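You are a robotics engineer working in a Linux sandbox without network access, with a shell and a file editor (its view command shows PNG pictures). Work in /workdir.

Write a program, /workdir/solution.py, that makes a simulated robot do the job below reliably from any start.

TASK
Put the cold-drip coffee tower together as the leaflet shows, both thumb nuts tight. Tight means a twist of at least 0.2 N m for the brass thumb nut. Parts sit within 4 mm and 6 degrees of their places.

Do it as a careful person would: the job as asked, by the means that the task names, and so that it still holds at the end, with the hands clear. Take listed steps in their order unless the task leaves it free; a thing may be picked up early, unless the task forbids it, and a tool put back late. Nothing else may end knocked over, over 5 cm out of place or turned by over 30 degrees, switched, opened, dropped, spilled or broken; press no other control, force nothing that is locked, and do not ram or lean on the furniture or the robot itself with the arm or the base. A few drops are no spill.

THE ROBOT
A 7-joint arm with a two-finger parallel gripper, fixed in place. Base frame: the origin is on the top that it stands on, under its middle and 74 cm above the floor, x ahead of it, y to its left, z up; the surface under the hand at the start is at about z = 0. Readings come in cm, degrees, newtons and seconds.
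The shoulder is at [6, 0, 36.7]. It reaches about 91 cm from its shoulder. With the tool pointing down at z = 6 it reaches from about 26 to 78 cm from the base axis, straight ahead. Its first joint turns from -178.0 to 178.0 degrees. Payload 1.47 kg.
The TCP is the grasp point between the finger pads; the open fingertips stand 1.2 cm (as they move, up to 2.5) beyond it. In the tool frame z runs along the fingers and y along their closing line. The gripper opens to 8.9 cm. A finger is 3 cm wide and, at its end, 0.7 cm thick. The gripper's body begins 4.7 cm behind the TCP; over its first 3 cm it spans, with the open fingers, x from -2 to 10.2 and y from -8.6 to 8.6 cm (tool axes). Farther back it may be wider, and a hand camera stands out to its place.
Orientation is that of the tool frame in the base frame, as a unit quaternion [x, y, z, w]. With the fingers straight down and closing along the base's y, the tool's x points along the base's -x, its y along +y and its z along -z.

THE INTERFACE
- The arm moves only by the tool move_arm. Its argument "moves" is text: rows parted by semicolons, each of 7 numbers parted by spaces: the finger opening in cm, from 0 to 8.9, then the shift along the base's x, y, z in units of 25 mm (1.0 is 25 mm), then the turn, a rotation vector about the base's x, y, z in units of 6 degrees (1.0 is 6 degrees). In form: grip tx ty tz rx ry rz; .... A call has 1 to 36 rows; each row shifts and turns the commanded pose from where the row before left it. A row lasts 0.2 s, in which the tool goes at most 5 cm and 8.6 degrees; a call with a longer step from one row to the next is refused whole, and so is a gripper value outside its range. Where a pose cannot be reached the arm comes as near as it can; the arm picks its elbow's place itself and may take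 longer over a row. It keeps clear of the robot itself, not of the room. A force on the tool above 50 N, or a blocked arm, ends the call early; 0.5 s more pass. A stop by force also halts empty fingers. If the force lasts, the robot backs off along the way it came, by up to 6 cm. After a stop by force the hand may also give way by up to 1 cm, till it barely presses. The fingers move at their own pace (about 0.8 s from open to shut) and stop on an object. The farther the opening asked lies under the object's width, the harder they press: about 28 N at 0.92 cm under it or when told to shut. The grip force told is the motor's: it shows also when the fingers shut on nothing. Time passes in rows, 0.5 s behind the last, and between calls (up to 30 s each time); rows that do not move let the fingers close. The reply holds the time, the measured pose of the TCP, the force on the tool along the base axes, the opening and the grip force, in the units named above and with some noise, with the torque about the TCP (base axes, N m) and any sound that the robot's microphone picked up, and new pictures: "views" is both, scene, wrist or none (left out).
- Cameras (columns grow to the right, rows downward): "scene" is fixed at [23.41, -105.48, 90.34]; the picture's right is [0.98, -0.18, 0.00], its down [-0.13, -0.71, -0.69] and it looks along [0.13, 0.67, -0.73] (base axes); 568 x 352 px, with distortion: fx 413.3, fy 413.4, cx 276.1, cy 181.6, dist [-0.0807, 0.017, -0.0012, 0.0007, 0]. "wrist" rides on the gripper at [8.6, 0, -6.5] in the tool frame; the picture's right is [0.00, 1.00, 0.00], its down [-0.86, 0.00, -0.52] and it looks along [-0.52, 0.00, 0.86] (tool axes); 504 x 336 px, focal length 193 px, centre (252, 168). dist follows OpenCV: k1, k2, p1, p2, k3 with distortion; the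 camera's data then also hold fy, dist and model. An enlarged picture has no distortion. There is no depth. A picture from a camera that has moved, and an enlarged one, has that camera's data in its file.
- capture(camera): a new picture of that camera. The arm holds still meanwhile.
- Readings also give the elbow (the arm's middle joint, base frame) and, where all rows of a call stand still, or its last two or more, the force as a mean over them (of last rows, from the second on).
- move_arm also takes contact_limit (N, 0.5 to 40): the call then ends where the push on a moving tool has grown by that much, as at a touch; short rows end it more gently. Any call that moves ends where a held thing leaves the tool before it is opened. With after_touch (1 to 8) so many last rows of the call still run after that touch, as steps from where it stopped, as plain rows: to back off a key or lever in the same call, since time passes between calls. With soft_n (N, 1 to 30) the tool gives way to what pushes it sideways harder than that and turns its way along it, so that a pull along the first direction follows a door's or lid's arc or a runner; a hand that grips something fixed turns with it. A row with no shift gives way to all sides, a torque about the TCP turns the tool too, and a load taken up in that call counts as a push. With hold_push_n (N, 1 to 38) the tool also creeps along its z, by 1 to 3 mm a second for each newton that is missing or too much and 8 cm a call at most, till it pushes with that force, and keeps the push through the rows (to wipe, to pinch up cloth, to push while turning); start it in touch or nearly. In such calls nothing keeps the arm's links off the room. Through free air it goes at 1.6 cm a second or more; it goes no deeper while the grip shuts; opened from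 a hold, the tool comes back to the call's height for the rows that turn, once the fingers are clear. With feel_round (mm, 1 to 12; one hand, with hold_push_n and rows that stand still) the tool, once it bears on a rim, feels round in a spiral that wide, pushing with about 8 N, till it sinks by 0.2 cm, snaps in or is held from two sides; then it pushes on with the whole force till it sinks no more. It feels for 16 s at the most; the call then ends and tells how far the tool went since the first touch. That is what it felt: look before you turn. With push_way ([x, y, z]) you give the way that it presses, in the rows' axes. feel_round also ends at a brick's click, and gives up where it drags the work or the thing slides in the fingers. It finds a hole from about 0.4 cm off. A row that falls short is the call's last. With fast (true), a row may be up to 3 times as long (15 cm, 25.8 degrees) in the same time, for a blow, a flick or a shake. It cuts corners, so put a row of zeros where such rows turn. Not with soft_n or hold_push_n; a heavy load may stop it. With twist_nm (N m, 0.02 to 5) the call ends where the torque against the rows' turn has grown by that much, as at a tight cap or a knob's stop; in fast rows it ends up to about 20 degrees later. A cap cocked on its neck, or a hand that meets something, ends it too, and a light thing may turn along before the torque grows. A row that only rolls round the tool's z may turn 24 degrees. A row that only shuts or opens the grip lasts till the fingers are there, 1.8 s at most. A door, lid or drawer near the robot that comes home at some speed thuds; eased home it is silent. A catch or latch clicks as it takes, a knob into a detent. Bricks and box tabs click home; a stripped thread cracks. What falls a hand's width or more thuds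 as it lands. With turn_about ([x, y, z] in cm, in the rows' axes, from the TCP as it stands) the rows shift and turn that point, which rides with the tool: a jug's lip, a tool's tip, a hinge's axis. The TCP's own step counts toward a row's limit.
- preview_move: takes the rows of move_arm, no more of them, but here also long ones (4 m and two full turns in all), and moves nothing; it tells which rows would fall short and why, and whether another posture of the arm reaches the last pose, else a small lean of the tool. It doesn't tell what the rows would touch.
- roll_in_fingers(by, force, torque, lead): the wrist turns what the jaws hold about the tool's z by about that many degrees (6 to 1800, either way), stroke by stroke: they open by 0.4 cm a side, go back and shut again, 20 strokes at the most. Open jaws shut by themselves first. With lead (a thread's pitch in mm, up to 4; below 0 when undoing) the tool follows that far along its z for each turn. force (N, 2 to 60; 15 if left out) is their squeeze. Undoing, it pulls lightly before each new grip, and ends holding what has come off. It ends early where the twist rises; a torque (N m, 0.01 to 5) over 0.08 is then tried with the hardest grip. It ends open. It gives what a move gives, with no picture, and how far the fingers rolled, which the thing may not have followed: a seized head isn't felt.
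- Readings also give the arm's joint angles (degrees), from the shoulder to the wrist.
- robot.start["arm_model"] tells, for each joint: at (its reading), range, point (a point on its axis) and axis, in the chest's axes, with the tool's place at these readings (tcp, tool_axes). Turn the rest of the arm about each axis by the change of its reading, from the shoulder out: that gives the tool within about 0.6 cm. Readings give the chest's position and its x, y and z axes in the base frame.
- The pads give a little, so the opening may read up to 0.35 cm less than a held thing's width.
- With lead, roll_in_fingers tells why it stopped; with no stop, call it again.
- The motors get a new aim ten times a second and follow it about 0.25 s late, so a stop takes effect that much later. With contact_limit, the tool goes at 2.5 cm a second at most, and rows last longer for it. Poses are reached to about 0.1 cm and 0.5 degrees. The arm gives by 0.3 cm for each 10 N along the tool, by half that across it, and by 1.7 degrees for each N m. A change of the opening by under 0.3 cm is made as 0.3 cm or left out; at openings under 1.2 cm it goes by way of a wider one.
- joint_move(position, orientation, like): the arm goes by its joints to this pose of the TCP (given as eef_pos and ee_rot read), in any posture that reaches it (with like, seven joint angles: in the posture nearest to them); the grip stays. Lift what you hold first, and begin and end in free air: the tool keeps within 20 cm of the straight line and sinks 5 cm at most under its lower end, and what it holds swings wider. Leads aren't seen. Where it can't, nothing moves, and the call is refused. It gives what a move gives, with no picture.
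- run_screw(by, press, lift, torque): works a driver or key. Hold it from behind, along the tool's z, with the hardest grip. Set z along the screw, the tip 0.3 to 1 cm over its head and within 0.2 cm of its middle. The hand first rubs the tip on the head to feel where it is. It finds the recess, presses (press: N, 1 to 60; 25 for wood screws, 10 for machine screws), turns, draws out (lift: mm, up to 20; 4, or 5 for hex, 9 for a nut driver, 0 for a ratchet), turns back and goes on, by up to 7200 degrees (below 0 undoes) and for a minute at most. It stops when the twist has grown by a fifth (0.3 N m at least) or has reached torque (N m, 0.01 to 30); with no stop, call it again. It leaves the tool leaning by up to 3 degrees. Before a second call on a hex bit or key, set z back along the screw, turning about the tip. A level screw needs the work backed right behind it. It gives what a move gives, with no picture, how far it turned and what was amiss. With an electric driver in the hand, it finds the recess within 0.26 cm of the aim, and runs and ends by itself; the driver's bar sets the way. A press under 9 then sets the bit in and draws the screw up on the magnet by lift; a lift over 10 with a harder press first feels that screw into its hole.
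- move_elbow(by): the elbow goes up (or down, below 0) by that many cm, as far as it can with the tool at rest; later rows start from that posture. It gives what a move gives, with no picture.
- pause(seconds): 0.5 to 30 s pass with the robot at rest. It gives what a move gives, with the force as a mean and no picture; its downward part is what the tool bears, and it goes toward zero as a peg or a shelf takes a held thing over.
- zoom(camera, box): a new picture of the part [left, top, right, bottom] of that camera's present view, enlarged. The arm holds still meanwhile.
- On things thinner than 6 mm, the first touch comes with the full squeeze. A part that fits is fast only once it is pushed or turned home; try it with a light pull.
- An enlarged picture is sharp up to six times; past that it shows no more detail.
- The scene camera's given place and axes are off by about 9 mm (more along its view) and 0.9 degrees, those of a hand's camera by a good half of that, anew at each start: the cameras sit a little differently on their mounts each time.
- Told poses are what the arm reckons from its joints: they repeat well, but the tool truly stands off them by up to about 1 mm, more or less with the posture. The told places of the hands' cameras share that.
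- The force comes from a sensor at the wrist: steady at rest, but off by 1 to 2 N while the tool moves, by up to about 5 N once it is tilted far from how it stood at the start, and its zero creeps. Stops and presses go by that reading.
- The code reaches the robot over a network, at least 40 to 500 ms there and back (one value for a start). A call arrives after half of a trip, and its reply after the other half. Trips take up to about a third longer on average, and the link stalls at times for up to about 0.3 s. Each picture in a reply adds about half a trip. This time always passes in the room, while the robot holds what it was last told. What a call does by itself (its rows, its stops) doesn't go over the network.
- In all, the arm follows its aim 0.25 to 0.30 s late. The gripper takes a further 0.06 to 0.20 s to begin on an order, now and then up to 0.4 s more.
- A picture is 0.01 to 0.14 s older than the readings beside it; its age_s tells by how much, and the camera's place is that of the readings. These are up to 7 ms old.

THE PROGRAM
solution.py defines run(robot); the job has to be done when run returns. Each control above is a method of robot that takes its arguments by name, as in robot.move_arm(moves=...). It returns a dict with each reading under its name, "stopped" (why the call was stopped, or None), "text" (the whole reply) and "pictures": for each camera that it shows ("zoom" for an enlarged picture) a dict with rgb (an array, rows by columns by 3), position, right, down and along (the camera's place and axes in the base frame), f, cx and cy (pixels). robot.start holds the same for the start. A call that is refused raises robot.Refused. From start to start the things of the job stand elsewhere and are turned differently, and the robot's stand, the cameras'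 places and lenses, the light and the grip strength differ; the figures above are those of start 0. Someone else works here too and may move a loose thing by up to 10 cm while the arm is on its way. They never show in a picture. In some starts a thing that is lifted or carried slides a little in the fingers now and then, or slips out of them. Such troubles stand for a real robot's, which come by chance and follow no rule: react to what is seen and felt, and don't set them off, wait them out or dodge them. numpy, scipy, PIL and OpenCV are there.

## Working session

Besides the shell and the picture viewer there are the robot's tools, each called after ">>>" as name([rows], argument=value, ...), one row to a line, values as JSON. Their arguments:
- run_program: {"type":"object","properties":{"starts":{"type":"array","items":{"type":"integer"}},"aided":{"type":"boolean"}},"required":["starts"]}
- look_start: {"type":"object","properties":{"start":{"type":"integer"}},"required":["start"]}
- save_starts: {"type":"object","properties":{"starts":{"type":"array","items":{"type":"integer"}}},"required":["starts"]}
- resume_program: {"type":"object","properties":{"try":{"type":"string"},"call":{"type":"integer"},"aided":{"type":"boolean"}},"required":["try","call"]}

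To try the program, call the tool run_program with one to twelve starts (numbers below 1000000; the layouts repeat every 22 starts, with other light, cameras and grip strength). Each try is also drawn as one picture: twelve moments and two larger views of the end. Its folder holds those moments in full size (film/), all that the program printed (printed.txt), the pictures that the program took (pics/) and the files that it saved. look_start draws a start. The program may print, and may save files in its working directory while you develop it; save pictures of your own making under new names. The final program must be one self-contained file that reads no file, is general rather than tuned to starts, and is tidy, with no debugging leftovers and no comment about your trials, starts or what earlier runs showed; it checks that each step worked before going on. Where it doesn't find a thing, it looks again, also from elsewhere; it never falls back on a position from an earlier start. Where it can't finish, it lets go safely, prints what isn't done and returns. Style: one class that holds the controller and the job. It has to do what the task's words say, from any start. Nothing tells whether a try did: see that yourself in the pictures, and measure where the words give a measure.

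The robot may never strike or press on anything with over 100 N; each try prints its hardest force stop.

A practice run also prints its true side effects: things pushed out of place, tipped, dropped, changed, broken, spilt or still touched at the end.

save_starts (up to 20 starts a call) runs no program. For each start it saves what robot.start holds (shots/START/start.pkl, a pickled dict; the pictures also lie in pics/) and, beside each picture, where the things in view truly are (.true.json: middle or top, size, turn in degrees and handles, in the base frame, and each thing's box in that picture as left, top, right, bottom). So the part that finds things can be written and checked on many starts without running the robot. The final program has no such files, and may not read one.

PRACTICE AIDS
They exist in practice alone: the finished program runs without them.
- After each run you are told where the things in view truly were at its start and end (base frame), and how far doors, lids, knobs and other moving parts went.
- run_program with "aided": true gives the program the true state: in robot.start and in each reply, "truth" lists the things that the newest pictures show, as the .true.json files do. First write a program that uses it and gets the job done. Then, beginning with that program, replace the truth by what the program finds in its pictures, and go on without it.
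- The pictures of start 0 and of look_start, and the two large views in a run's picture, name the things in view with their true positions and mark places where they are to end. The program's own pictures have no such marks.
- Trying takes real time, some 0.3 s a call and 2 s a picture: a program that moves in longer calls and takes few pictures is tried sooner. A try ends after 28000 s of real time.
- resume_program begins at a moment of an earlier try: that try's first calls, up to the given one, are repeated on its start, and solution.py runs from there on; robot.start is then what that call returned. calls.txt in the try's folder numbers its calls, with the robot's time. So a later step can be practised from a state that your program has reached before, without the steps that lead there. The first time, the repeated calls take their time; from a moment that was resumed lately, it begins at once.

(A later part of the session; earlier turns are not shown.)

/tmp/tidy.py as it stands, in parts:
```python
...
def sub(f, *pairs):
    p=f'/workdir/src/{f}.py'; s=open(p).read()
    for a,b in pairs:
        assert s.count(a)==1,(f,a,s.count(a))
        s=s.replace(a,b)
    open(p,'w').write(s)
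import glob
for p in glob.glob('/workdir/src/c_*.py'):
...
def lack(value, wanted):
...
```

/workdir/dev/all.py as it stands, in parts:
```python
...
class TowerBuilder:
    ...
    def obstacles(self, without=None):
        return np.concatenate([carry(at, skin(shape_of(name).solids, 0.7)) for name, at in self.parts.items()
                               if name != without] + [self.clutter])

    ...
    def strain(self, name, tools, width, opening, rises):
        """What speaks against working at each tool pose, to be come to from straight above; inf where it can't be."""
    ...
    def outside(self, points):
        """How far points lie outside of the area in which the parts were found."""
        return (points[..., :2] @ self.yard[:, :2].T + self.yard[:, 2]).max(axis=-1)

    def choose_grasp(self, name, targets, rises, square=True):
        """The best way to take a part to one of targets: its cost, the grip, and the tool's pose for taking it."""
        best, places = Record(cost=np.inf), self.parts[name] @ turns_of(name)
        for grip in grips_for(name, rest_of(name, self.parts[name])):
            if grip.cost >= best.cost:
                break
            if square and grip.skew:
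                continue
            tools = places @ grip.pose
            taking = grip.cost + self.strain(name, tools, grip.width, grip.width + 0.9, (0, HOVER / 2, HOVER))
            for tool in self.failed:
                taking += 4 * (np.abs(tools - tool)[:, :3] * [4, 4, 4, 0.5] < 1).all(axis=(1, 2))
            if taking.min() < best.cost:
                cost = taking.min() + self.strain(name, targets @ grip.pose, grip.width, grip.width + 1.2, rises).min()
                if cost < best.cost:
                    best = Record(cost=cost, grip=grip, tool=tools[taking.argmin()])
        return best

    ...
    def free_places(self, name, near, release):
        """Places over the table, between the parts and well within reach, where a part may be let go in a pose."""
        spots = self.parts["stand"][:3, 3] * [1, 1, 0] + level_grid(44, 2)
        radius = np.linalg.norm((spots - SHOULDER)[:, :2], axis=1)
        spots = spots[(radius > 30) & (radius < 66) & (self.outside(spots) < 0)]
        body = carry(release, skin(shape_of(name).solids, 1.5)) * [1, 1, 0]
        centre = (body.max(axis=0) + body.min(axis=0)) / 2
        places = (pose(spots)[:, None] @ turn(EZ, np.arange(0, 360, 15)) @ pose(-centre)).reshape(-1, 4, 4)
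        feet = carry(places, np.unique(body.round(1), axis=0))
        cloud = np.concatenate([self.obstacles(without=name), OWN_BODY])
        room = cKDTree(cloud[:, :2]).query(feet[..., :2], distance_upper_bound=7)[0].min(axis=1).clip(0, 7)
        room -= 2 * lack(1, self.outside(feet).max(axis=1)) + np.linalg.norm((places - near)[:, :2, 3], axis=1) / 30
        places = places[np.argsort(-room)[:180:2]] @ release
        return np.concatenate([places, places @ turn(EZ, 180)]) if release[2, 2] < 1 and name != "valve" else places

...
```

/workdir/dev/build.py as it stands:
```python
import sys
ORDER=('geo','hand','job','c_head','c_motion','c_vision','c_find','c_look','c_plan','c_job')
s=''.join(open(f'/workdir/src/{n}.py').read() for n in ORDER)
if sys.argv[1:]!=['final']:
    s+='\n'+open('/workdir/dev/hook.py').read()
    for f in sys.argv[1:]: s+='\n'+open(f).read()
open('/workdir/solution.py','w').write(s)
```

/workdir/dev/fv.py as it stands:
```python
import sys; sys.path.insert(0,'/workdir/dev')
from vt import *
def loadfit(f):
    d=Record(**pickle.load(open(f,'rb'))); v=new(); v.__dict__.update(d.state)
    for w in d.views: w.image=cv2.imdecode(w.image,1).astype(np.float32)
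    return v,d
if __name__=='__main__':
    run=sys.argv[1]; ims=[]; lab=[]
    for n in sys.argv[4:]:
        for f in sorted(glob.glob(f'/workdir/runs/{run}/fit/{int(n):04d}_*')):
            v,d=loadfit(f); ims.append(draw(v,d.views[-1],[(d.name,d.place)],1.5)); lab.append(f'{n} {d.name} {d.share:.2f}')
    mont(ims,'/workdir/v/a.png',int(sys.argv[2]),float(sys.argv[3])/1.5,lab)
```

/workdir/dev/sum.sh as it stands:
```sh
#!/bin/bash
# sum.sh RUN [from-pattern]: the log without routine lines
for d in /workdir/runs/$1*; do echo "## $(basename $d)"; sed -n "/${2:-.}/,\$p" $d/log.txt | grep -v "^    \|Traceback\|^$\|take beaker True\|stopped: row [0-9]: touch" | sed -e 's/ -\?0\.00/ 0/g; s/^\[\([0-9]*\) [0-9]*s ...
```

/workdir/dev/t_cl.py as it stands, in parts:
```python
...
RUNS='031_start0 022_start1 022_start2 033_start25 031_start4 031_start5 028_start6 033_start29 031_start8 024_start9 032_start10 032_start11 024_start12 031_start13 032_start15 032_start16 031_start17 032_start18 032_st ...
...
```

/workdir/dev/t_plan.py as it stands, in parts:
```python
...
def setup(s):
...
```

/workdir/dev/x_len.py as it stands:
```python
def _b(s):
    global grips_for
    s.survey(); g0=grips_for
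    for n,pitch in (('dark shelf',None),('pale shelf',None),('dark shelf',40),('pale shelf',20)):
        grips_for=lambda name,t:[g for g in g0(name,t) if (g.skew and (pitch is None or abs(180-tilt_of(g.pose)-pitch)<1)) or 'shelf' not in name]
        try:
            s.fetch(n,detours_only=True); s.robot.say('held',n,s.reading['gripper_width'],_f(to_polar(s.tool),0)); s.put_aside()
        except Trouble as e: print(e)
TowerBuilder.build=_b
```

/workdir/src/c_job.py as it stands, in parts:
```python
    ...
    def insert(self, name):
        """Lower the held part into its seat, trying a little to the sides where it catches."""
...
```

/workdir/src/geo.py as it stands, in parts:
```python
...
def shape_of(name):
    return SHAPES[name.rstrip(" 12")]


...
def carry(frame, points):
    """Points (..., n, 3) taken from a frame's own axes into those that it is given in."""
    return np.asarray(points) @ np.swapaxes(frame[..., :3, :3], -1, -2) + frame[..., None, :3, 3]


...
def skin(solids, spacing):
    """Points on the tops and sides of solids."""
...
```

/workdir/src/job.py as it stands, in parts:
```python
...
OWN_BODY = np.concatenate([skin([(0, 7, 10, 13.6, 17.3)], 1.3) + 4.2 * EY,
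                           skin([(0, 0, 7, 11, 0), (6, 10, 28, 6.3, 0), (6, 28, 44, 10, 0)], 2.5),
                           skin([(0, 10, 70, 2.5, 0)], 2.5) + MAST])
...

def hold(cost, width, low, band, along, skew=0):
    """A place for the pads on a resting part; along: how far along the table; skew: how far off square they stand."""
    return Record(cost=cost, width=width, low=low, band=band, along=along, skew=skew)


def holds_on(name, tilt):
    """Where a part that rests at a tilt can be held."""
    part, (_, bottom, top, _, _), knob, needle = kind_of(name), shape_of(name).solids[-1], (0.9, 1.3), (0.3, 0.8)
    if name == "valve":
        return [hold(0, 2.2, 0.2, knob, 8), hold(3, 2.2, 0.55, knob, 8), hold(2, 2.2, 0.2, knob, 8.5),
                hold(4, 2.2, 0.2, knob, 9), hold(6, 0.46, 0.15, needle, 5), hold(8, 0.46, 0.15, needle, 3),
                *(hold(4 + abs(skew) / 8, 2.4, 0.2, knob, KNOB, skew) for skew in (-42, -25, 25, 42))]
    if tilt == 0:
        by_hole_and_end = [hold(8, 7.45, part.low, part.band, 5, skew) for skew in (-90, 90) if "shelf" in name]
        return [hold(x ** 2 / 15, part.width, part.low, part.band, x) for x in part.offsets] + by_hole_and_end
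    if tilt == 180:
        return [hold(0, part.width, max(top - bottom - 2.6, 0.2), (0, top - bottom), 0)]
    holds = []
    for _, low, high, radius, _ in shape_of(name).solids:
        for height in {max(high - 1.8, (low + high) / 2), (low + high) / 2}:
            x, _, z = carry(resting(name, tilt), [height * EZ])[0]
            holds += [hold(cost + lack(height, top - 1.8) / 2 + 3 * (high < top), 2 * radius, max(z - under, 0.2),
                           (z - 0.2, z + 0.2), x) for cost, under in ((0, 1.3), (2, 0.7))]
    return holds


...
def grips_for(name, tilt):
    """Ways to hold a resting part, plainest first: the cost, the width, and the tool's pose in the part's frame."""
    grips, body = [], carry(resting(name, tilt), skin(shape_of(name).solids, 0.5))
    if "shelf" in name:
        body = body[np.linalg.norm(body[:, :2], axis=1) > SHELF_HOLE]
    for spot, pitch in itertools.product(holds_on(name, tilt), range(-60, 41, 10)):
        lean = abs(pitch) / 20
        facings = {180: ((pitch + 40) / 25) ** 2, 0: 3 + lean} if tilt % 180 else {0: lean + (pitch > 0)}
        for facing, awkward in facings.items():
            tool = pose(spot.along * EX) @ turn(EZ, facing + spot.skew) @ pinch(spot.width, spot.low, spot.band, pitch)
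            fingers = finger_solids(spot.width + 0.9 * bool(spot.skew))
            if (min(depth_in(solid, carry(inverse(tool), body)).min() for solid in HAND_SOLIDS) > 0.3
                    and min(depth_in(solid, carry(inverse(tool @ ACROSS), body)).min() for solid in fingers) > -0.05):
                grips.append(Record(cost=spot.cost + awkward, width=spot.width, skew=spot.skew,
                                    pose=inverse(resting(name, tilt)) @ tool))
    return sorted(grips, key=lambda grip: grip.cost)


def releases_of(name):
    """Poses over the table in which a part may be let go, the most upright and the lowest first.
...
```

```bash
cd /workdir && N=40 W=150 dev/sum.sh 035_start15; grep -n "move_arm" runs/035_start15/raw.txt | awk -F"'time'" '{print substr($1,1,70) $2}' | sed "s/'joint angles.*//; s/'//g" | sed -n '8,30p' | cut -c1-220; rm -f v/a.png; python3 dev/fv.py 035_start15 4 0.6 $(ls runs/035_start15/fit | grep shelf | cut -c1-4 | sed 's/^0*//' | head -12)
```

```text
## 035_start15
55 survey lens [0.78 0.23 0.27 0.42 0.05 -0.23] missing set() clutter 1294
55 choose_grasp dark shelf cost 9.1 1s pick [73 3 2 -4 -9 -22] w7.45 grip [5.0 -0.1 2.2]
72 held dark shelf 7.56 [72 3 9 -4 -9 -21]
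81   stopped: row 8: touch [70.27, 1.72, 2.24]
83 put_aside dark shelf at [60 4 0]
83 choose_grasp pale shelf cost 11.5 2s pick [22 -9 3 -29 7 77] w7.45 grip [5.0 -0.1 2.5]
97 inspect pale shelf True q0.69 [-0.06 0.20 -0.35] TRUTH-ERR [0.1 0.3 -0.0] tilt 0
100 measure_held q0.90 [-0.19 0 0.11 0.48 0.01 0.83] w7.12
101 held pale shelf 7.12 [22 -8 10 -29 6 77]
112 measure_held q0.23 [0.00 0 0 0 0 0] w6.92 TRUTH-ERR [-0.4 0.7 0.6] tilt -13
113   stopped: row 7: the held thing left the tool [31.37, -3.31, 4.54]
113 TROUBLE the pale shelf slipped out of the fingers [31 -3 5]
113 choose_grasp dark shelf cost 11.9 0s pick [64 2 3 34 -21 58] w7.45 grip [5.0 -0.0 2.6]
129 measure_held q0.89 [0.15 -0.20 0.12 -0.62 0 0.74] w7.05
130 held dark shelf 7.05 [65 2 10 34 -21 58]
132 measure_held q0.91 [0.00 0.04 0.02 0 -1.22 0] w7.05
137   stopped: row 4: touch [74.56, 5.62, 4.25]
139 put_aside dark shelf at [65 7 0]
142 END [] t 239.9
69:69 move_arm {moves: 1 rows 6.2500 0.0000 0.0000 0.0000 0.0000 0.: 123.0, eef_pos: [78.27, 4.14, 2.24], contact_force: [-0.9, 0.5, 1.6], moment: [-0.13, 0.1, -0.04], gripper_width: 7.56, gripper_force: 23.1, 
72:72 move_arm {moves: 8 rows  6.2500 0.0000 0.0000 0.4000 0.0000 0: 126.5, eef_pos: [78.27, 4.1, 9.15], contact_force: [-0.2, 0.4, -1.2], moment: [-0.09, -0.03, -0.01], gripper_width: 7.56, gripper_force: 22.8, 
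80:80 move_arm {moves: 7 rows  6.2500 0.0026 0.0002 -0.3479 0.0025 : 138.4, eef_pos: [70.17, 1.75, 3.46], contact_force: [0.2, 0.6, -1.1], moment: [-0.1, 0.0, -0.01], gripper_width: 7.56, gripper_force: 22.8, 
81:81 move_arm {moves: 8 rows  6.2500 0.0003 -0.0006 -0.0706 -0.000: 141.1, eef_pos: [70.27, 1.72, 2.24], contact_force: [-0.5, 0.3, 0.5], moment: [-0.06, -0.05, 0.0], gripper_width: 7.56, gripper_force: 22.7, 
82:82 move_arm {moves: 1 rows 8.6500 0.0000 0.0000 0.0000 0.0000 0.: 142.2, eef_pos: [70.23, 1.8, 2.23], contact_force: [0.2, 0.6, -0.7], moment: [-0.07, 0.02, -0.01], gripper_width: 8.61, gripper_force: 0.1, 
83:83 move_arm {moves: 4 rows  8.6500 0.0000 0.0000 0.7000 0.0000 0: 143.7, eef_pos: [70.13, 1.7, 9.19], contact_force: [0.1, 0.8, -1.0], moment: [-0.11, 0.01, -0.01], gripper_width: 8.61, gripper_force: 0.1, 
84:84 move_arm {moves: 1 rows 8.6500 0.0000 0.0000 0.0000 0.0000 0.: 146.8, eef_pos: [70.17, 1.7, 9.21], contact_force: [0.2, 0.9, -0.9], moment: [-0.11, 0.02, -0.01], gripper_width: 8.61, gripper_force: 0.1, 
90:90 move_arm {moves: 1 rows 8.9000 0.0000 0.0000 0.0000 0.0000 0.: 156.8, eef_pos: [27.32, -3.52, 9.1], contact_force: [-0.4, 0.4, -0.2], moment: [-0.06, -0.04, 0.03], gripper_width: 8.87, gripper_force: 0.1, 
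94:94 move_arm {moves: 1 rows 8.9000 0.1755 0.0809 -0.0216 -0.0028 : 159.0, eef_pos: [27.81, -3.29, 8.99], contact_force: [-0.6, 0.3, -0.1], moment: [-0.03, -0.08, 0.04], gripper_width: 8.87, gripper_force: 0.0, 
95:95 move_arm {moves: 13 rows  8.9000 -0.0004 -0.0001 -0.1996 -0.0: 162.3, eef_pos: [27.8, -3.28, 2.53], contact_force: [-0.5, 0.2, 0.0], moment: [-0.01, -0.06, 0.02], gripper_width: 8.87, gripper_force: 0.1, 
98:98 move_arm {moves: 1 rows 6.2500 0.0000 0.0000 0.0000 0.0000 0.: 165.6, eef_pos: [27.83, -3.28, 2.68], contact_force: [-0.1, -1.0, 4.9], moment: [0.0, 0.08, 0.02], gripper_width: 7.12, gripper_force: 21.9, 
101:101 move_arm {moves: 8 rows  6.2500 0.0000 0.0000 0.4000 0.0000: 169.2, eef_pos: [27.76, -3.22, 9.53], contact_force: [-0.7, 0.2, -0.8], moment: [-0.03, -0.12, 0.04], gripper_width: 7.12, gripper_force: 22.4, 
113:113 move_arm {moves: 7 rows  6.2500 0.0078 0.0026 -0.3456 0.003: 198.1, eef_pos: [31.37, -3.31, 4.54], contact_force: [-0.5, -0.2, -0.2], moment: [0.06, 0.03, 0.0], gripper_width: 6.04, gripper_force: 0.1, 
114:114 move_arm {moves: 1 rows 6.2500 0.0000 0.0000 0.0000 0.0000 : 199.8, eef_pos: [31.46, -3.28, 4.5], contact_force: [0.1, 0.5, -1.4], moment: [0.04, 0.04, 0.0], gripper_width: 6.37, gripper_force: 0.1, 
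119:119 move_arm {moves: 1 rows 8.9000 0.0000 0.0000 0.0000 0.0000 : 210.8, eef_pos: [70.33, 1.84, 9.54], contact_force: [-0.5, 1.2, -1.7], moment: [0.0, -0.13, -0.1], gripper_width: 8.83, gripper_force: 0.0, 
123:123 move_arm {moves: 1 rows 8.9000 0.0763 -0.0113 -0.1895 -0.01: 213.0, eef_pos: [70.51, 1.83, 9.12], contact_force: [-0.4, 1.1, -1.8], moment: [0.02, -0.13, -0.09], gripper_width: 8.83, gripper_force: 0.0, 
124:124 move_arm {moves: 14 rows  8.9000 0.0001 -0.0002 -0.1859 0.0: 216.5, eef_pos: [70.52, 1.84, 2.71], contact_force: [-0.1, 1.3, -1.5], moment: [-0.02, -0.09, -0.09], gripper_width: 8.83, gripper_force: 0.0, 
127:127 move_arm {moves: 1 rows 6.2500 0.0000 0.0000 0.0000 0.0000 : 219.8, eef_pos: [70.54, 1.83, 2.8], contact_force: [-0.7, 1.4, 0.8], moment: [-0.03, -0.21, -0.11], gripper_width: 7.05, gripper_force: 18.1, 
130:130 move_arm {moves: 8 rows  6.2500 0.0000 0.0000 0.4000 0.0000: 223.3, eef_pos: [70.5, 1.83, 9.61], contact_force: [-0.2, 1.2, -2.5], moment: [0.0, -0.14, -0.08], gripper_width: 7.05, gripper_force: 17.6, 
136:136 move_arm {moves: 7 rows  6.2500 0.0027 -0.0003 -0.3462 -0.0: 229.9, eef_pos: [74.56, 5.71, 4.39], contact_force: [0.2, 1.7, 2.2], moment: [0.16, 0.19, -0.13], gripper_width: 7.05, gripper_force: 17.5, 
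137:137 move_arm {moves: 9 rows  6.2500 -0.0053 -0.0029 -0.0756 -0.: 231.3, eef_pos: [74.56, 5.62, 4.25], contact_force: [-0.1, 0.9, -1.7], moment: [0.03, -0.06, -0.06], gripper_width: 7.05, gripper_force: 16.9, 
138:138 move_arm {moves: 1 rows 8.6500 0.0000 0.0000 0.0000 0.0000 : 232.6, eef_pos: [74.43, 5.63, 4.3], contact_force: [-0.2, 1.5, -2.0], moment: [0.0, -0.11, -0.1], gripper_width: 8.64, gripper_force: 0.1, 
139:139 move_arm {moves: 4 rows  8.6500 0.0000 0.0000 0.7000 0.0000: 234.8, eef_pos: [74.48, 5.62, 11.41], contact_force: [-0.2, 1.1, -1.9], moment: [0.03, -0.11, -0.08], gripper_width: 8.64, gripper_force: 0.0, 
```

View /workdir/v/a.png

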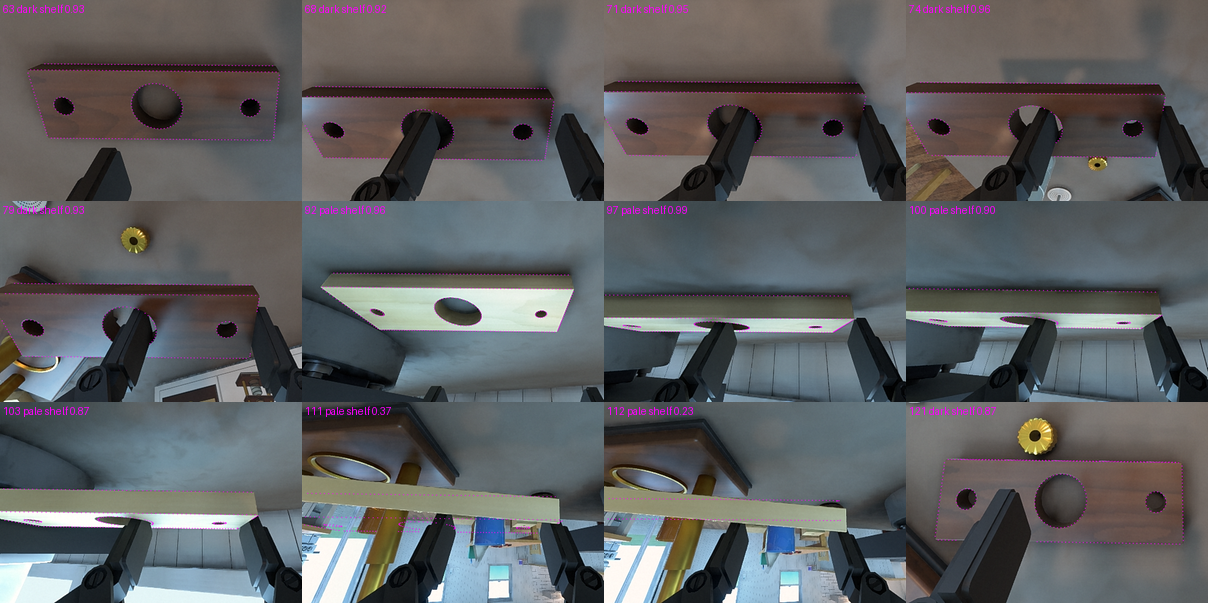

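```bash
cd /workdir && cat > /tmp/t.py <<'E'
import sys; sys.path.insert(0,'/workdir/dev')
from t_plan import *
from t_plan import _f
from t_cl import RUNS
for r in RUNS:
    v=setup(r); out=[]
    for n in ('dark shelf','pale shelf','beaker','valve'):
        pl=v.free_places(n,v.parts[n],releases_of(n)[0]); cloud=cKDTree(np.concatenate([v.obstacles(without=n),OWN_BODY])[:,:2])
        room=cloud.query(carry(pl,skin(shape_of(n).solids,.7))[...,:2])[0].min(axis=1)
        out.append(f'{n[:4]} {room.min():.1f} {np.median(room):.1f} {room.max():.1f}')
    print(r,' | '.join(out))
E
python3 /tmp/t.py
```

```text
031_start0 dark 1.9 2.7 4.9 | pale 0.0 1.9 4.5 | beak 6.9 7.5 8.3 | valv 4.8 5.5 7.1
022_start1 dark 0.0 0.1 2.1 | pale 1.3 2.4 6.5 | beak 2.1 3.2 4.2 | valv 3.7 5.2 8.3
022_start2 dark 0.9 2.4 6.8 | pale 0.3 1.7 4.4 | beak 5.5 5.8 7.4 | valv 2.0 3.5 5.6
033_start25 dark 0.0 0.3 2.3 | pale 0.0 0.1 2.3 | beak 6.5 6.8 9.1 | valv 3.4 4.2 5.9
031_start4 dark 1.9 3.1 6.1 | pale 0.5 1.8 3.6 | beak 4.2 4.7 5.9 | valv 3.3 4.9 6.4
031_start5 dark 2.9 4.1 7.0 | pale 0.0 1.6 3.8 | beak 4.6 5.4 6.1 | valv 3.7 5.0 6.4
028_start6 dark 4.1 6.0 8.8 | pale 0.0 1.0 2.4 | beak 5.2 6.4 7.8 | valv 5.4 6.7 9.7
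033_start29 dark 0.0 1.1 5.9 | pale 1.1 2.3 4.9 | beak 4.6 5.3 6.6 | valv 2.4 4.9 7.5
031_start8 dark 0.0 0.6 3.3 | pale 0.0 0.1 0.6 | beak 3.0 3.6 5.1 | valv 2.5 3.5 6.5
024_start9 dark 2.6 4.0 6.4 | pale 0.0 1.0 3.3 | beak 2.7 3.1 4.9 | valv 2.7 3.6 5.9
032_start10 dark 1.9 2.8 5.8 | pale 1.4 2.3 4.0 | beak 6.8 7.9 8.3 | valv 4.6 5.6 7.4
032_start11 dark 4.0 5.2 7.2 | pale 2.3 3.2 5.6 | beak 5.8 6.7 7.3 | valv 4.2 5.7 7.8
024_start12 dark 1.2 2.4 6.3 | pale 0.1 1.2 3.1 | beak 2.7 4.0 5.9 | valv 2.7 3.7 6.1
031_start13 dark 2.8 3.9 5.9 | pale 1.7 2.9 5.4 | beak 6.9 7.5 9.3 | valv 6.3 7.3 8.7
032_start15 dark 0.0 0.1 4.0 | pale 0.0 0.0 1.5 | beak 2.7 4.0 6.3 | valv 3.8 4.9 7.3
032_start16 dark 0.0 1.3 4.3 | pale 1.1 2.6 7.8 | beak 4.6 5.6 6.1 | valv 5.7 6.6 8.5
031_start17 dark 3.6 5.0 7.5 | pale 0.0 1.1 3.6 | beak 4.3 5.1 5.7 | valv 3.6 4.9 6.8
032_start18 dark 1.9 2.9 5.1 | pale 0.0 0.0 1.9 | beak 4.6 5.1 6.5 | valv 3.1 4.5 6.5
032_start19 dark 1.0 1.9 6.7 | pale 0.0 0.7 2.3 | beak 7.8 8.2 11.2 | valv 3.5 4.6 6.7
033_start20 dark 0.7 2.5 7.8 | pale 0.0 0.1 2.8 | beak 3.8 4.5 5.4 | valv 2.8 4.0 6.6
033_start21 dark 1.1 2.0 3.8 | pale 0.0 2.2 6.9 | beak 5.4 6.9 8.7 | valv 4.9 6.2 8.1
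```

```bash
cd /workdir && cat > /tmp/e.py <<'E'
exec(open('/tmp/tidy.py').read().split('import glob')[0])
sub('job',('''def hold(cost, width, low, band, along, skew=0):
    """A place for the pads on a resting part; along: how far along the table; skew: how far off square they stand."""
    return Record(cost=cost, width=width, low=low, band=band, along=along, skew=skew)
''','''def hold(cost, width, low, band, along, skew=0, pitches=range(-60, 41, 10)):
    """A place for the pads on a resting part; along: how far along the table; skew: how far off square they stand."""
    return Record(cost=cost, width=width, low=low, band=band, along=along, skew=skew, pitches=pitches)
'''),
('''[hold(8, 7.45, part.low, part.band, 5, skew) for skew in (-90, 90) if "shelf" in name]''','''[hold(8, 7.45, 0.2, part.band, 5, skew, (0, -10, -20)) for skew in (-90, 90) if "shelf" in name]'''),
('''    for spot, pitch in itertools.product(holds_on(name, tilt), range(-60, 41, 10)):''','''    for spot, pitch in ((spot, pitch) for spot in holds_on(name, tilt) for pitch in spot.pitches):'''))
sub('c_plan',('''        room -= 2 * lack(1, self.outside(feet).max(axis=1)) + np.linalg.norm((places - near)[:, :2, 3], axis=1) / 30
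        places = places[np.argsort(-room)[:180:2]] @ release
''','''        cost = 2 * lack(1, self.outside(feet).max(axis=1)) + np.linalg.norm((places - near)[:, :2, 3], axis=1) / 30
        free = (room > 1.4) & (cost < 12)
        places = places[free][np.argsort((cost - room)[free])[:180:2]] @ release
'''),('''                cost = taking.min() + self.strain(name, targets @ grip.pose, grip.width, grip.width + 1.2, rises).min()
''','''                placing = self.strain(name, targets @ grip.pose, grip.width, grip.width + 1.2, rises)
                cost = taking.min() + placing.min(initial=np.inf)
'''))
E
python3 /tmp/e.py; cat >> /tmp/t.py <<'E'
print(v.choose_grasp('beaker',np.zeros((0,4,4)),(0,7)))
E
sed -i "s/out.append(f'{n\[:4\]} {room.min():.1f} {np.median(room):.1f} {room.max():.1f}')/out.append(f'{n[:4]} {len(pl)} {room.min():.1f} {np.median(room):.1f} out {v.outside(carry(pl,skin(shape_of(n).solids,.7))).max():.1f}')/; s/,'beaker','valve'):/,'beaker'):/" /tmp/t.py; python3 /tmp/t.py
```

```text
031_start0 dark 90 1.9 2.7 out 2.1 | pale 90 1.3 2.3 out 4.8 | beak 90 6.9 7.5 out 0.5
022_start1 dark 36 1.4 1.8 out 6.8 | pale 90 1.3 2.4 out 3.3 | beak 90 2.1 3.2 out 1.2
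022_start2 dark 90 1.4 3.1 out 4.0 | pale 90 1.3 2.3 out 5.2 | beak 90 5.5 5.8 out 0.9
033_start25 dark 73 1.3 2.0 out 6.6 | pale 40 1.3 1.8 out 6.2 | beak 90 6.5 6.8 out 1.4
031_start4 dark 90 1.9 3.1 out 0.9 | pale 90 1.4 2.0 out 4.8 | beak 90 4.2 4.7 out -5.9
031_start5 dark 90 2.9 4.1 out 2.1 | pale 86 1.3 2.1 out 6.5 | beak 90 4.6 5.4 out -5.3
028_start6 dark 90 4.1 6.0 out 2.5 | pale 90 1.4 2.0 out 6.0 | beak 90 5.2 6.4 out 1.3
033_start29 dark 90 1.4 2.9 out 6.3 | pale 90 1.3 2.4 out 3.0 | beak 90 4.6 5.3 out 1.9
031_start8 dark 72 1.4 2.3 out 6.9 | pale 1 1.6 1.6 out 5.2 | beak 90 3.0 3.6 out 1.1
024_start9 dark 90 2.6 4.0 out 2.5 | pale 53 1.3 2.0 out 6.8 | beak 90 2.7 3.1 out 0.3
032_start10 dark 90 1.9 2.8 out 0.9 | pale 90 1.4 2.3 out 0.6 | beak 90 6.8 7.9 out 0.5
032_start11 dark 90 4.0 5.2 out 1.7 | pale 90 2.3 3.2 out 1.6 | beak 90 5.8 6.7 out 0.1
024_start12 dark 90 1.4 2.5 out 2.9 | pale 31 1.4 1.8 out 0.7 | beak 90 2.7 4.0 out 1.9
031_start13 dark 90 2.8 3.9 out 1.7 | pale 90 1.7 2.9 out 1.8 | beak 90 6.9 7.5 out 0.8
032_start15 dark 52 1.4 2.1 out 6.6 | pale 15 1.4 1.8 out 6.1 | beak 90 2.7 4.0 out 2.4
032_start16 dark 90 1.4 2.2 out 5.8 | pale 90 1.4 2.6 out 2.9 | beak 90 4.6 5.6 out -2.5
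031_start17 dark 90 3.6 5.0 out 2.5 | pale 88 1.2 1.9 out 6.1 | beak 90 4.3 5.1 out 1.1
032_start18 dark 90 1.9 2.9 out 2.1 | pale 19 1.4 1.8 out 6.3 | beak 90 4.6 5.1 out 1.0
032_start19 dark 90 1.3 2.2 out 3.0 | pale 57 1.4 1.9 out 6.5 | beak 90 7.8 8.2 out 0.7
033_start20 dark 90 1.4 3.3 out 5.0 | pale 20 1.4 1.7 out 6.1 | beak 90 3.8 4.5 out 1.4
033_start21 dark 90 1.4 2.1 out 2.2 | pale 90 1.4 2.8 out 5.0 | beak 90 5.4 6.9 out 0.8
namespace(cost=inf)
```

```bash
cd /workdir && sed -i "s/(('dark shelf',None),('pale shelf',None),('dark shelf',40),('pale shelf',20))/(('dark shelf',20),('dark shelf',0),('pale shelf',20),('pale shelf',10))/; s/except Trouble as e: print(e)/except (Trouble,KeyError) as e: print(e)/" dev/x_len.py && python3 dev/build.py dev/x_len.py
```

```text
(no output)
```

>>> run_program(starts=[15,10], aided=true)

```text
start 15: the program ran to its end; ended at 278 s after 171 calls; force stops 0; side effects: none; picture: runs/036_start15/film.png
truly, at the start (base frame, cm): coffee tower stand middle [45.9, 4.3, 12.1], turned -159.0 degrees; clear beaker middle [68.9, 18.4, 3.4], turned 30.0 degrees; dark shelf middle [79.8, 8.8, 0.7], turned -108.0 degrees; amber grounds cup middle [48.6, 20.5, 3.7], turned 19.0 degrees; coffee filter middle [59.8, 18.7, 3.0], turned 22.0 degrees; pale shelf middle [23.0, -1.5, 0.7], turned 159.0 degrees; blue water tank middle [28.0, 15.3, 4.6], turned -129.0 degrees; wooden tank lid middle [17.9, 12.5, 1.0], turned 81.0 degrees; brass drip valve middle [41.4, 20.6, 0.7], turned 161.0 degrees; brass thumb nut middle [25.1, 25.3, 0.8], turned 15.0 degrees; brass thumb nut middle [66.6, 9.4, 0.8], turned 166.0 degrees; leaflet middle [73.0, -23.8, 13.3], turned 173.0 degrees
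truly, at the end (base frame, cm): coffee tower stand middle [45.9, 4.3, 12.1], turned -159.0 degrees; clear beaker middle [68.9, 18.4, 3.4], turned 30.0 degrees; dark shelf middle [68.1, 2.4, 0.7], turned -15.0 degrees; amber grounds cup middle [48.6, 20.5, 3.7], turned 19.0 degrees; coffee filter middle [59.8, 18.7, 3.0], turned 22.0 degrees; pale shelf middle [34.1, 22.3, 0.7], turned 105.0 degrees; blue water tank middle [28.0, 15.3, 4.6], turned -129.0 degrees; wooden tank lid middle [17.9, 12.5, 1.0], turned 81.0 degrees; brass drip valve middle [41.4, 20.6, 0.7], turned 161.0 degrees; brass thumb nut middle [25.1, 25.3, 0.8], turned 15.0 degrees; brass thumb nut middle [66.6, 9.4, 0.8], turned 166.0 degrees; leaflet middle [73.0, -23.8, 13.3], turned 173.0 degrees
Not done: beaker, dark shelf, cup, filter, pale shelf, nut 1, nut 2, tank, lid, valve.

start 10: the program ran to its end; ended at 318 s after 164 calls; force stops 0; side effects: none; picture: runs/036_start10/film.png
truly, at the start (base frame, cm): coffee tower stand middle [45.8, 17.1, 12.1], turned 16.0 degrees; clear beaker middle [53.6, 35.2, 3.4], turned 10.0 degrees; dark shelf middle [73.8, 23.0, 0.7], turned -21.0 degrees; amber grounds cup middle [71.2, 33.5, 3.7], turned 13.0 degrees; coffee filter middle [65.8, 7.0, 3.0], turned 17.0 degrees; pale shelf middle [20.8, 14.4, 0.7], turned -180.0 degrees; blue water tank middle [42.3, 33.1, 4.6], turned -85.0 degrees; wooden tank lid middle [8.9, 34.9, 1.0], turned 16.0 degrees; brass drip valve middle [38.4, 41.6, 0.7], turned 52.0 degrees; brass thumb nut middle [67.9, 41.9, 0.8], turned -17.0 degrees; brass thumb nut middle [29.9, 35.1, 0.8], turned 44.0 degrees; leaflet middle [78.5, -9.1, 13.3], turned -175.0 degrees
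truly, at the end (base frame, cm): coffee tower stand middle [45.8, 17.1, 12.1], turned 16.0 degrees; clear beaker middle [53.6, 35.2, 3.4], turned 10.0 degrees; dark shelf middle [65.9, 23.2, 0.7], turned -60.0 degrees; amber grounds cup middle [71.2, 33.5, 3.7], turned 13.0 degrees; coffee filter middle [65.8, 7.0, 3.0], turned 17.0 degrees; pale shelf middle [29.8, 23.1, 0.7], turned -120.0 degrees; blue water tank middle [42.3, 33.1, 4.6], turned -85.0 degrees; wooden tank lid middle [8.9, 34.9, 1.0], turned 16.0 degrees; brass drip valve middle [38.4, 41.6, 0.7], turned 52.0 degrees; brass thumb nut middle [67.9, 41.9, 0.8], turned -17.0 degrees; brass thumb nut middle [29.9, 35.1, 0.8], turned 44.0 degrees
Not done: beaker, dark shelf, cup, filter, pale shelf, nut 1, nut 2, tank, lid, valve.
```

```bash
cd /workdir && N=40 W=120 dev/sum.sh 036_
```

```text
## 036_start10
63 survey lens [-0.50 0.22 0.28 -0.03 -0.24 0.79] missing set() clutter 1283
63 choose_grasp dark shelf cost 10.4 1s pick [75 16 2 16 -12 52] w7.45 grip [5.0 -0.0 2.4]
77 measure_held q0.82 [0.07 -0.17 0.03 0.28 -0.01 -0.74] w7.12
78 held dark shelf 7.12 [75 16 9 16 -12 52]
80 measure_held q0.90 [-0.10 0.02 0.07 0 -1.17 0] w7.12
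85   stopped: row 8: touch [70.3, 14.54, 2.99]
87 put_aside dark shelf at [65 17 0]
87 choose_grasp dark shelf cost 8.0 1s pick [66 13 2 -0 -0 17] w7.45 grip [5.0 0.0 1.9]
101 held dark shelf 7.52 [66 13 9 0 -0 17]
110 put_aside dark shelf at [64 21 0]
110 choose_grasp pale shelf cost 10.6 0s pick [24 36 2 -16 12 -126] w7.45 grip [5.0 0.0 2.4]
127 held pale shelf 7.12 [24 36 6 -16 12 -125]
130 measure_held q0.55 [-0.17 0.06 0.10 0 -2.35 0] w7.12
134 measure_held q0.51 [0.00 0 0 0 0.07 0] w7.12
136   stopped: row 7: touch [28.81, 28.58, 2.86]
138 put_aside pale shelf at [32 57 0]
138 choose_grasp pale shelf cost 9.6 1s pick [36 51 2 -8 6 -126] w7.45 grip [5.0 0.1 2.2]
152 held pale shelf 7.56 [36 51 9 -8 6 -128]
159   stopped: row 7: touch [32.03, 27.41, 2.18]
161 put_aside pale shelf at [33 44 0]
164 END [] t 317.7
## 036_start15
55 survey lens [0.79 0.23 0.26 0.43 0.05 -0.22] missing set() clutter 1287
55 choose_grasp dark shelf cost 9.4 1s pick [73 3 2 -7 -19 -22] w7.45 grip [5.0 -0.0 2.4]
71 measure_held q0.43 [0.00 0 0 0 0 0] w7.16 TRUTH-ERR [-0.3 -0.0 0.1] tilt 1
72 held dark shelf 7.12 [72 3 9 -7 -19 -21]
75 measure_held q0.80 [0.14 -0.09 0.32 0 -1.42 0] w7.12
82 put_aside dark shelf at [62 2 0]
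82 choose_grasp dark shelf cost 8.3 0s pick [67 1 2 -0 -0 74] w7.45 grip [5.0 0.0 1.9]
96 held dark shelf 7.52 [67 1 9 -0 0 74]
105 put_aside dark shelf at [62 2 0]
105 choose_grasp pale shelf cost 14.8 1s pick [22 -8 2 19 -4 77] w7.45 grip [5.0 -0.0 2.4]
123 held pale shelf 7.05 [22 -9 9 19 -4 78]
126 measure_held q0.41 [0.00 0 0 0 0 0] w7.05 TRUTH-ERR [0.5 0.3 0.5] tilt -5
127 REFUSED joint_move [-21 -10 -13 146 -54 27 -41] from [-31 18 -15 157 -122 -27 8]
136 measure_held q0.39 [0.00 0 0 0 0 0] w6.99 TRUTH-ERR [-0.4 0.2 0.5] tilt -5
138   stopped: row 7: touch [32.84, 27.2, 3.17]
140 put_aside pale shelf at [36 39 0]
140 choose_grasp pale shelf cost 13.6 0s pick [38 46 2 -5 -9 -31] w7.45 grip [5.0 0.1 2.2]
145 inspect pale shelf True q0.98 [0.59 -0.02 2.91]
153 measure_held q0.98 [0.22 -0.07 0.04 0.08 0 -0.44] w7.6
154 held pale shelf 7.6 [38 45 9 -4 -9 -27]
164   stopped: row 8: touch [35.56, 17.64, 2.2]
166 put_aside pale shelf at [36 39 0]
171 END [] t 277.6
```

```bash
cd /workdir && sed -i 's/5, skew, (0, -10, -20))/5, skew, (0, -10, -15))/' src/job.py && python3 dev/build.py && python3 dev/undefined.py && awk 'length>120' src/*.py
```

```text
undefined set()
unused top {'run'}
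unused methods set()
unknown self. set()
        by_hole_and_end = [hold(8, 7.45, 0.2, part.band, 5, skew, (0, -10, -15)) for skew in (-90, 90) if "shelf" in name]
```

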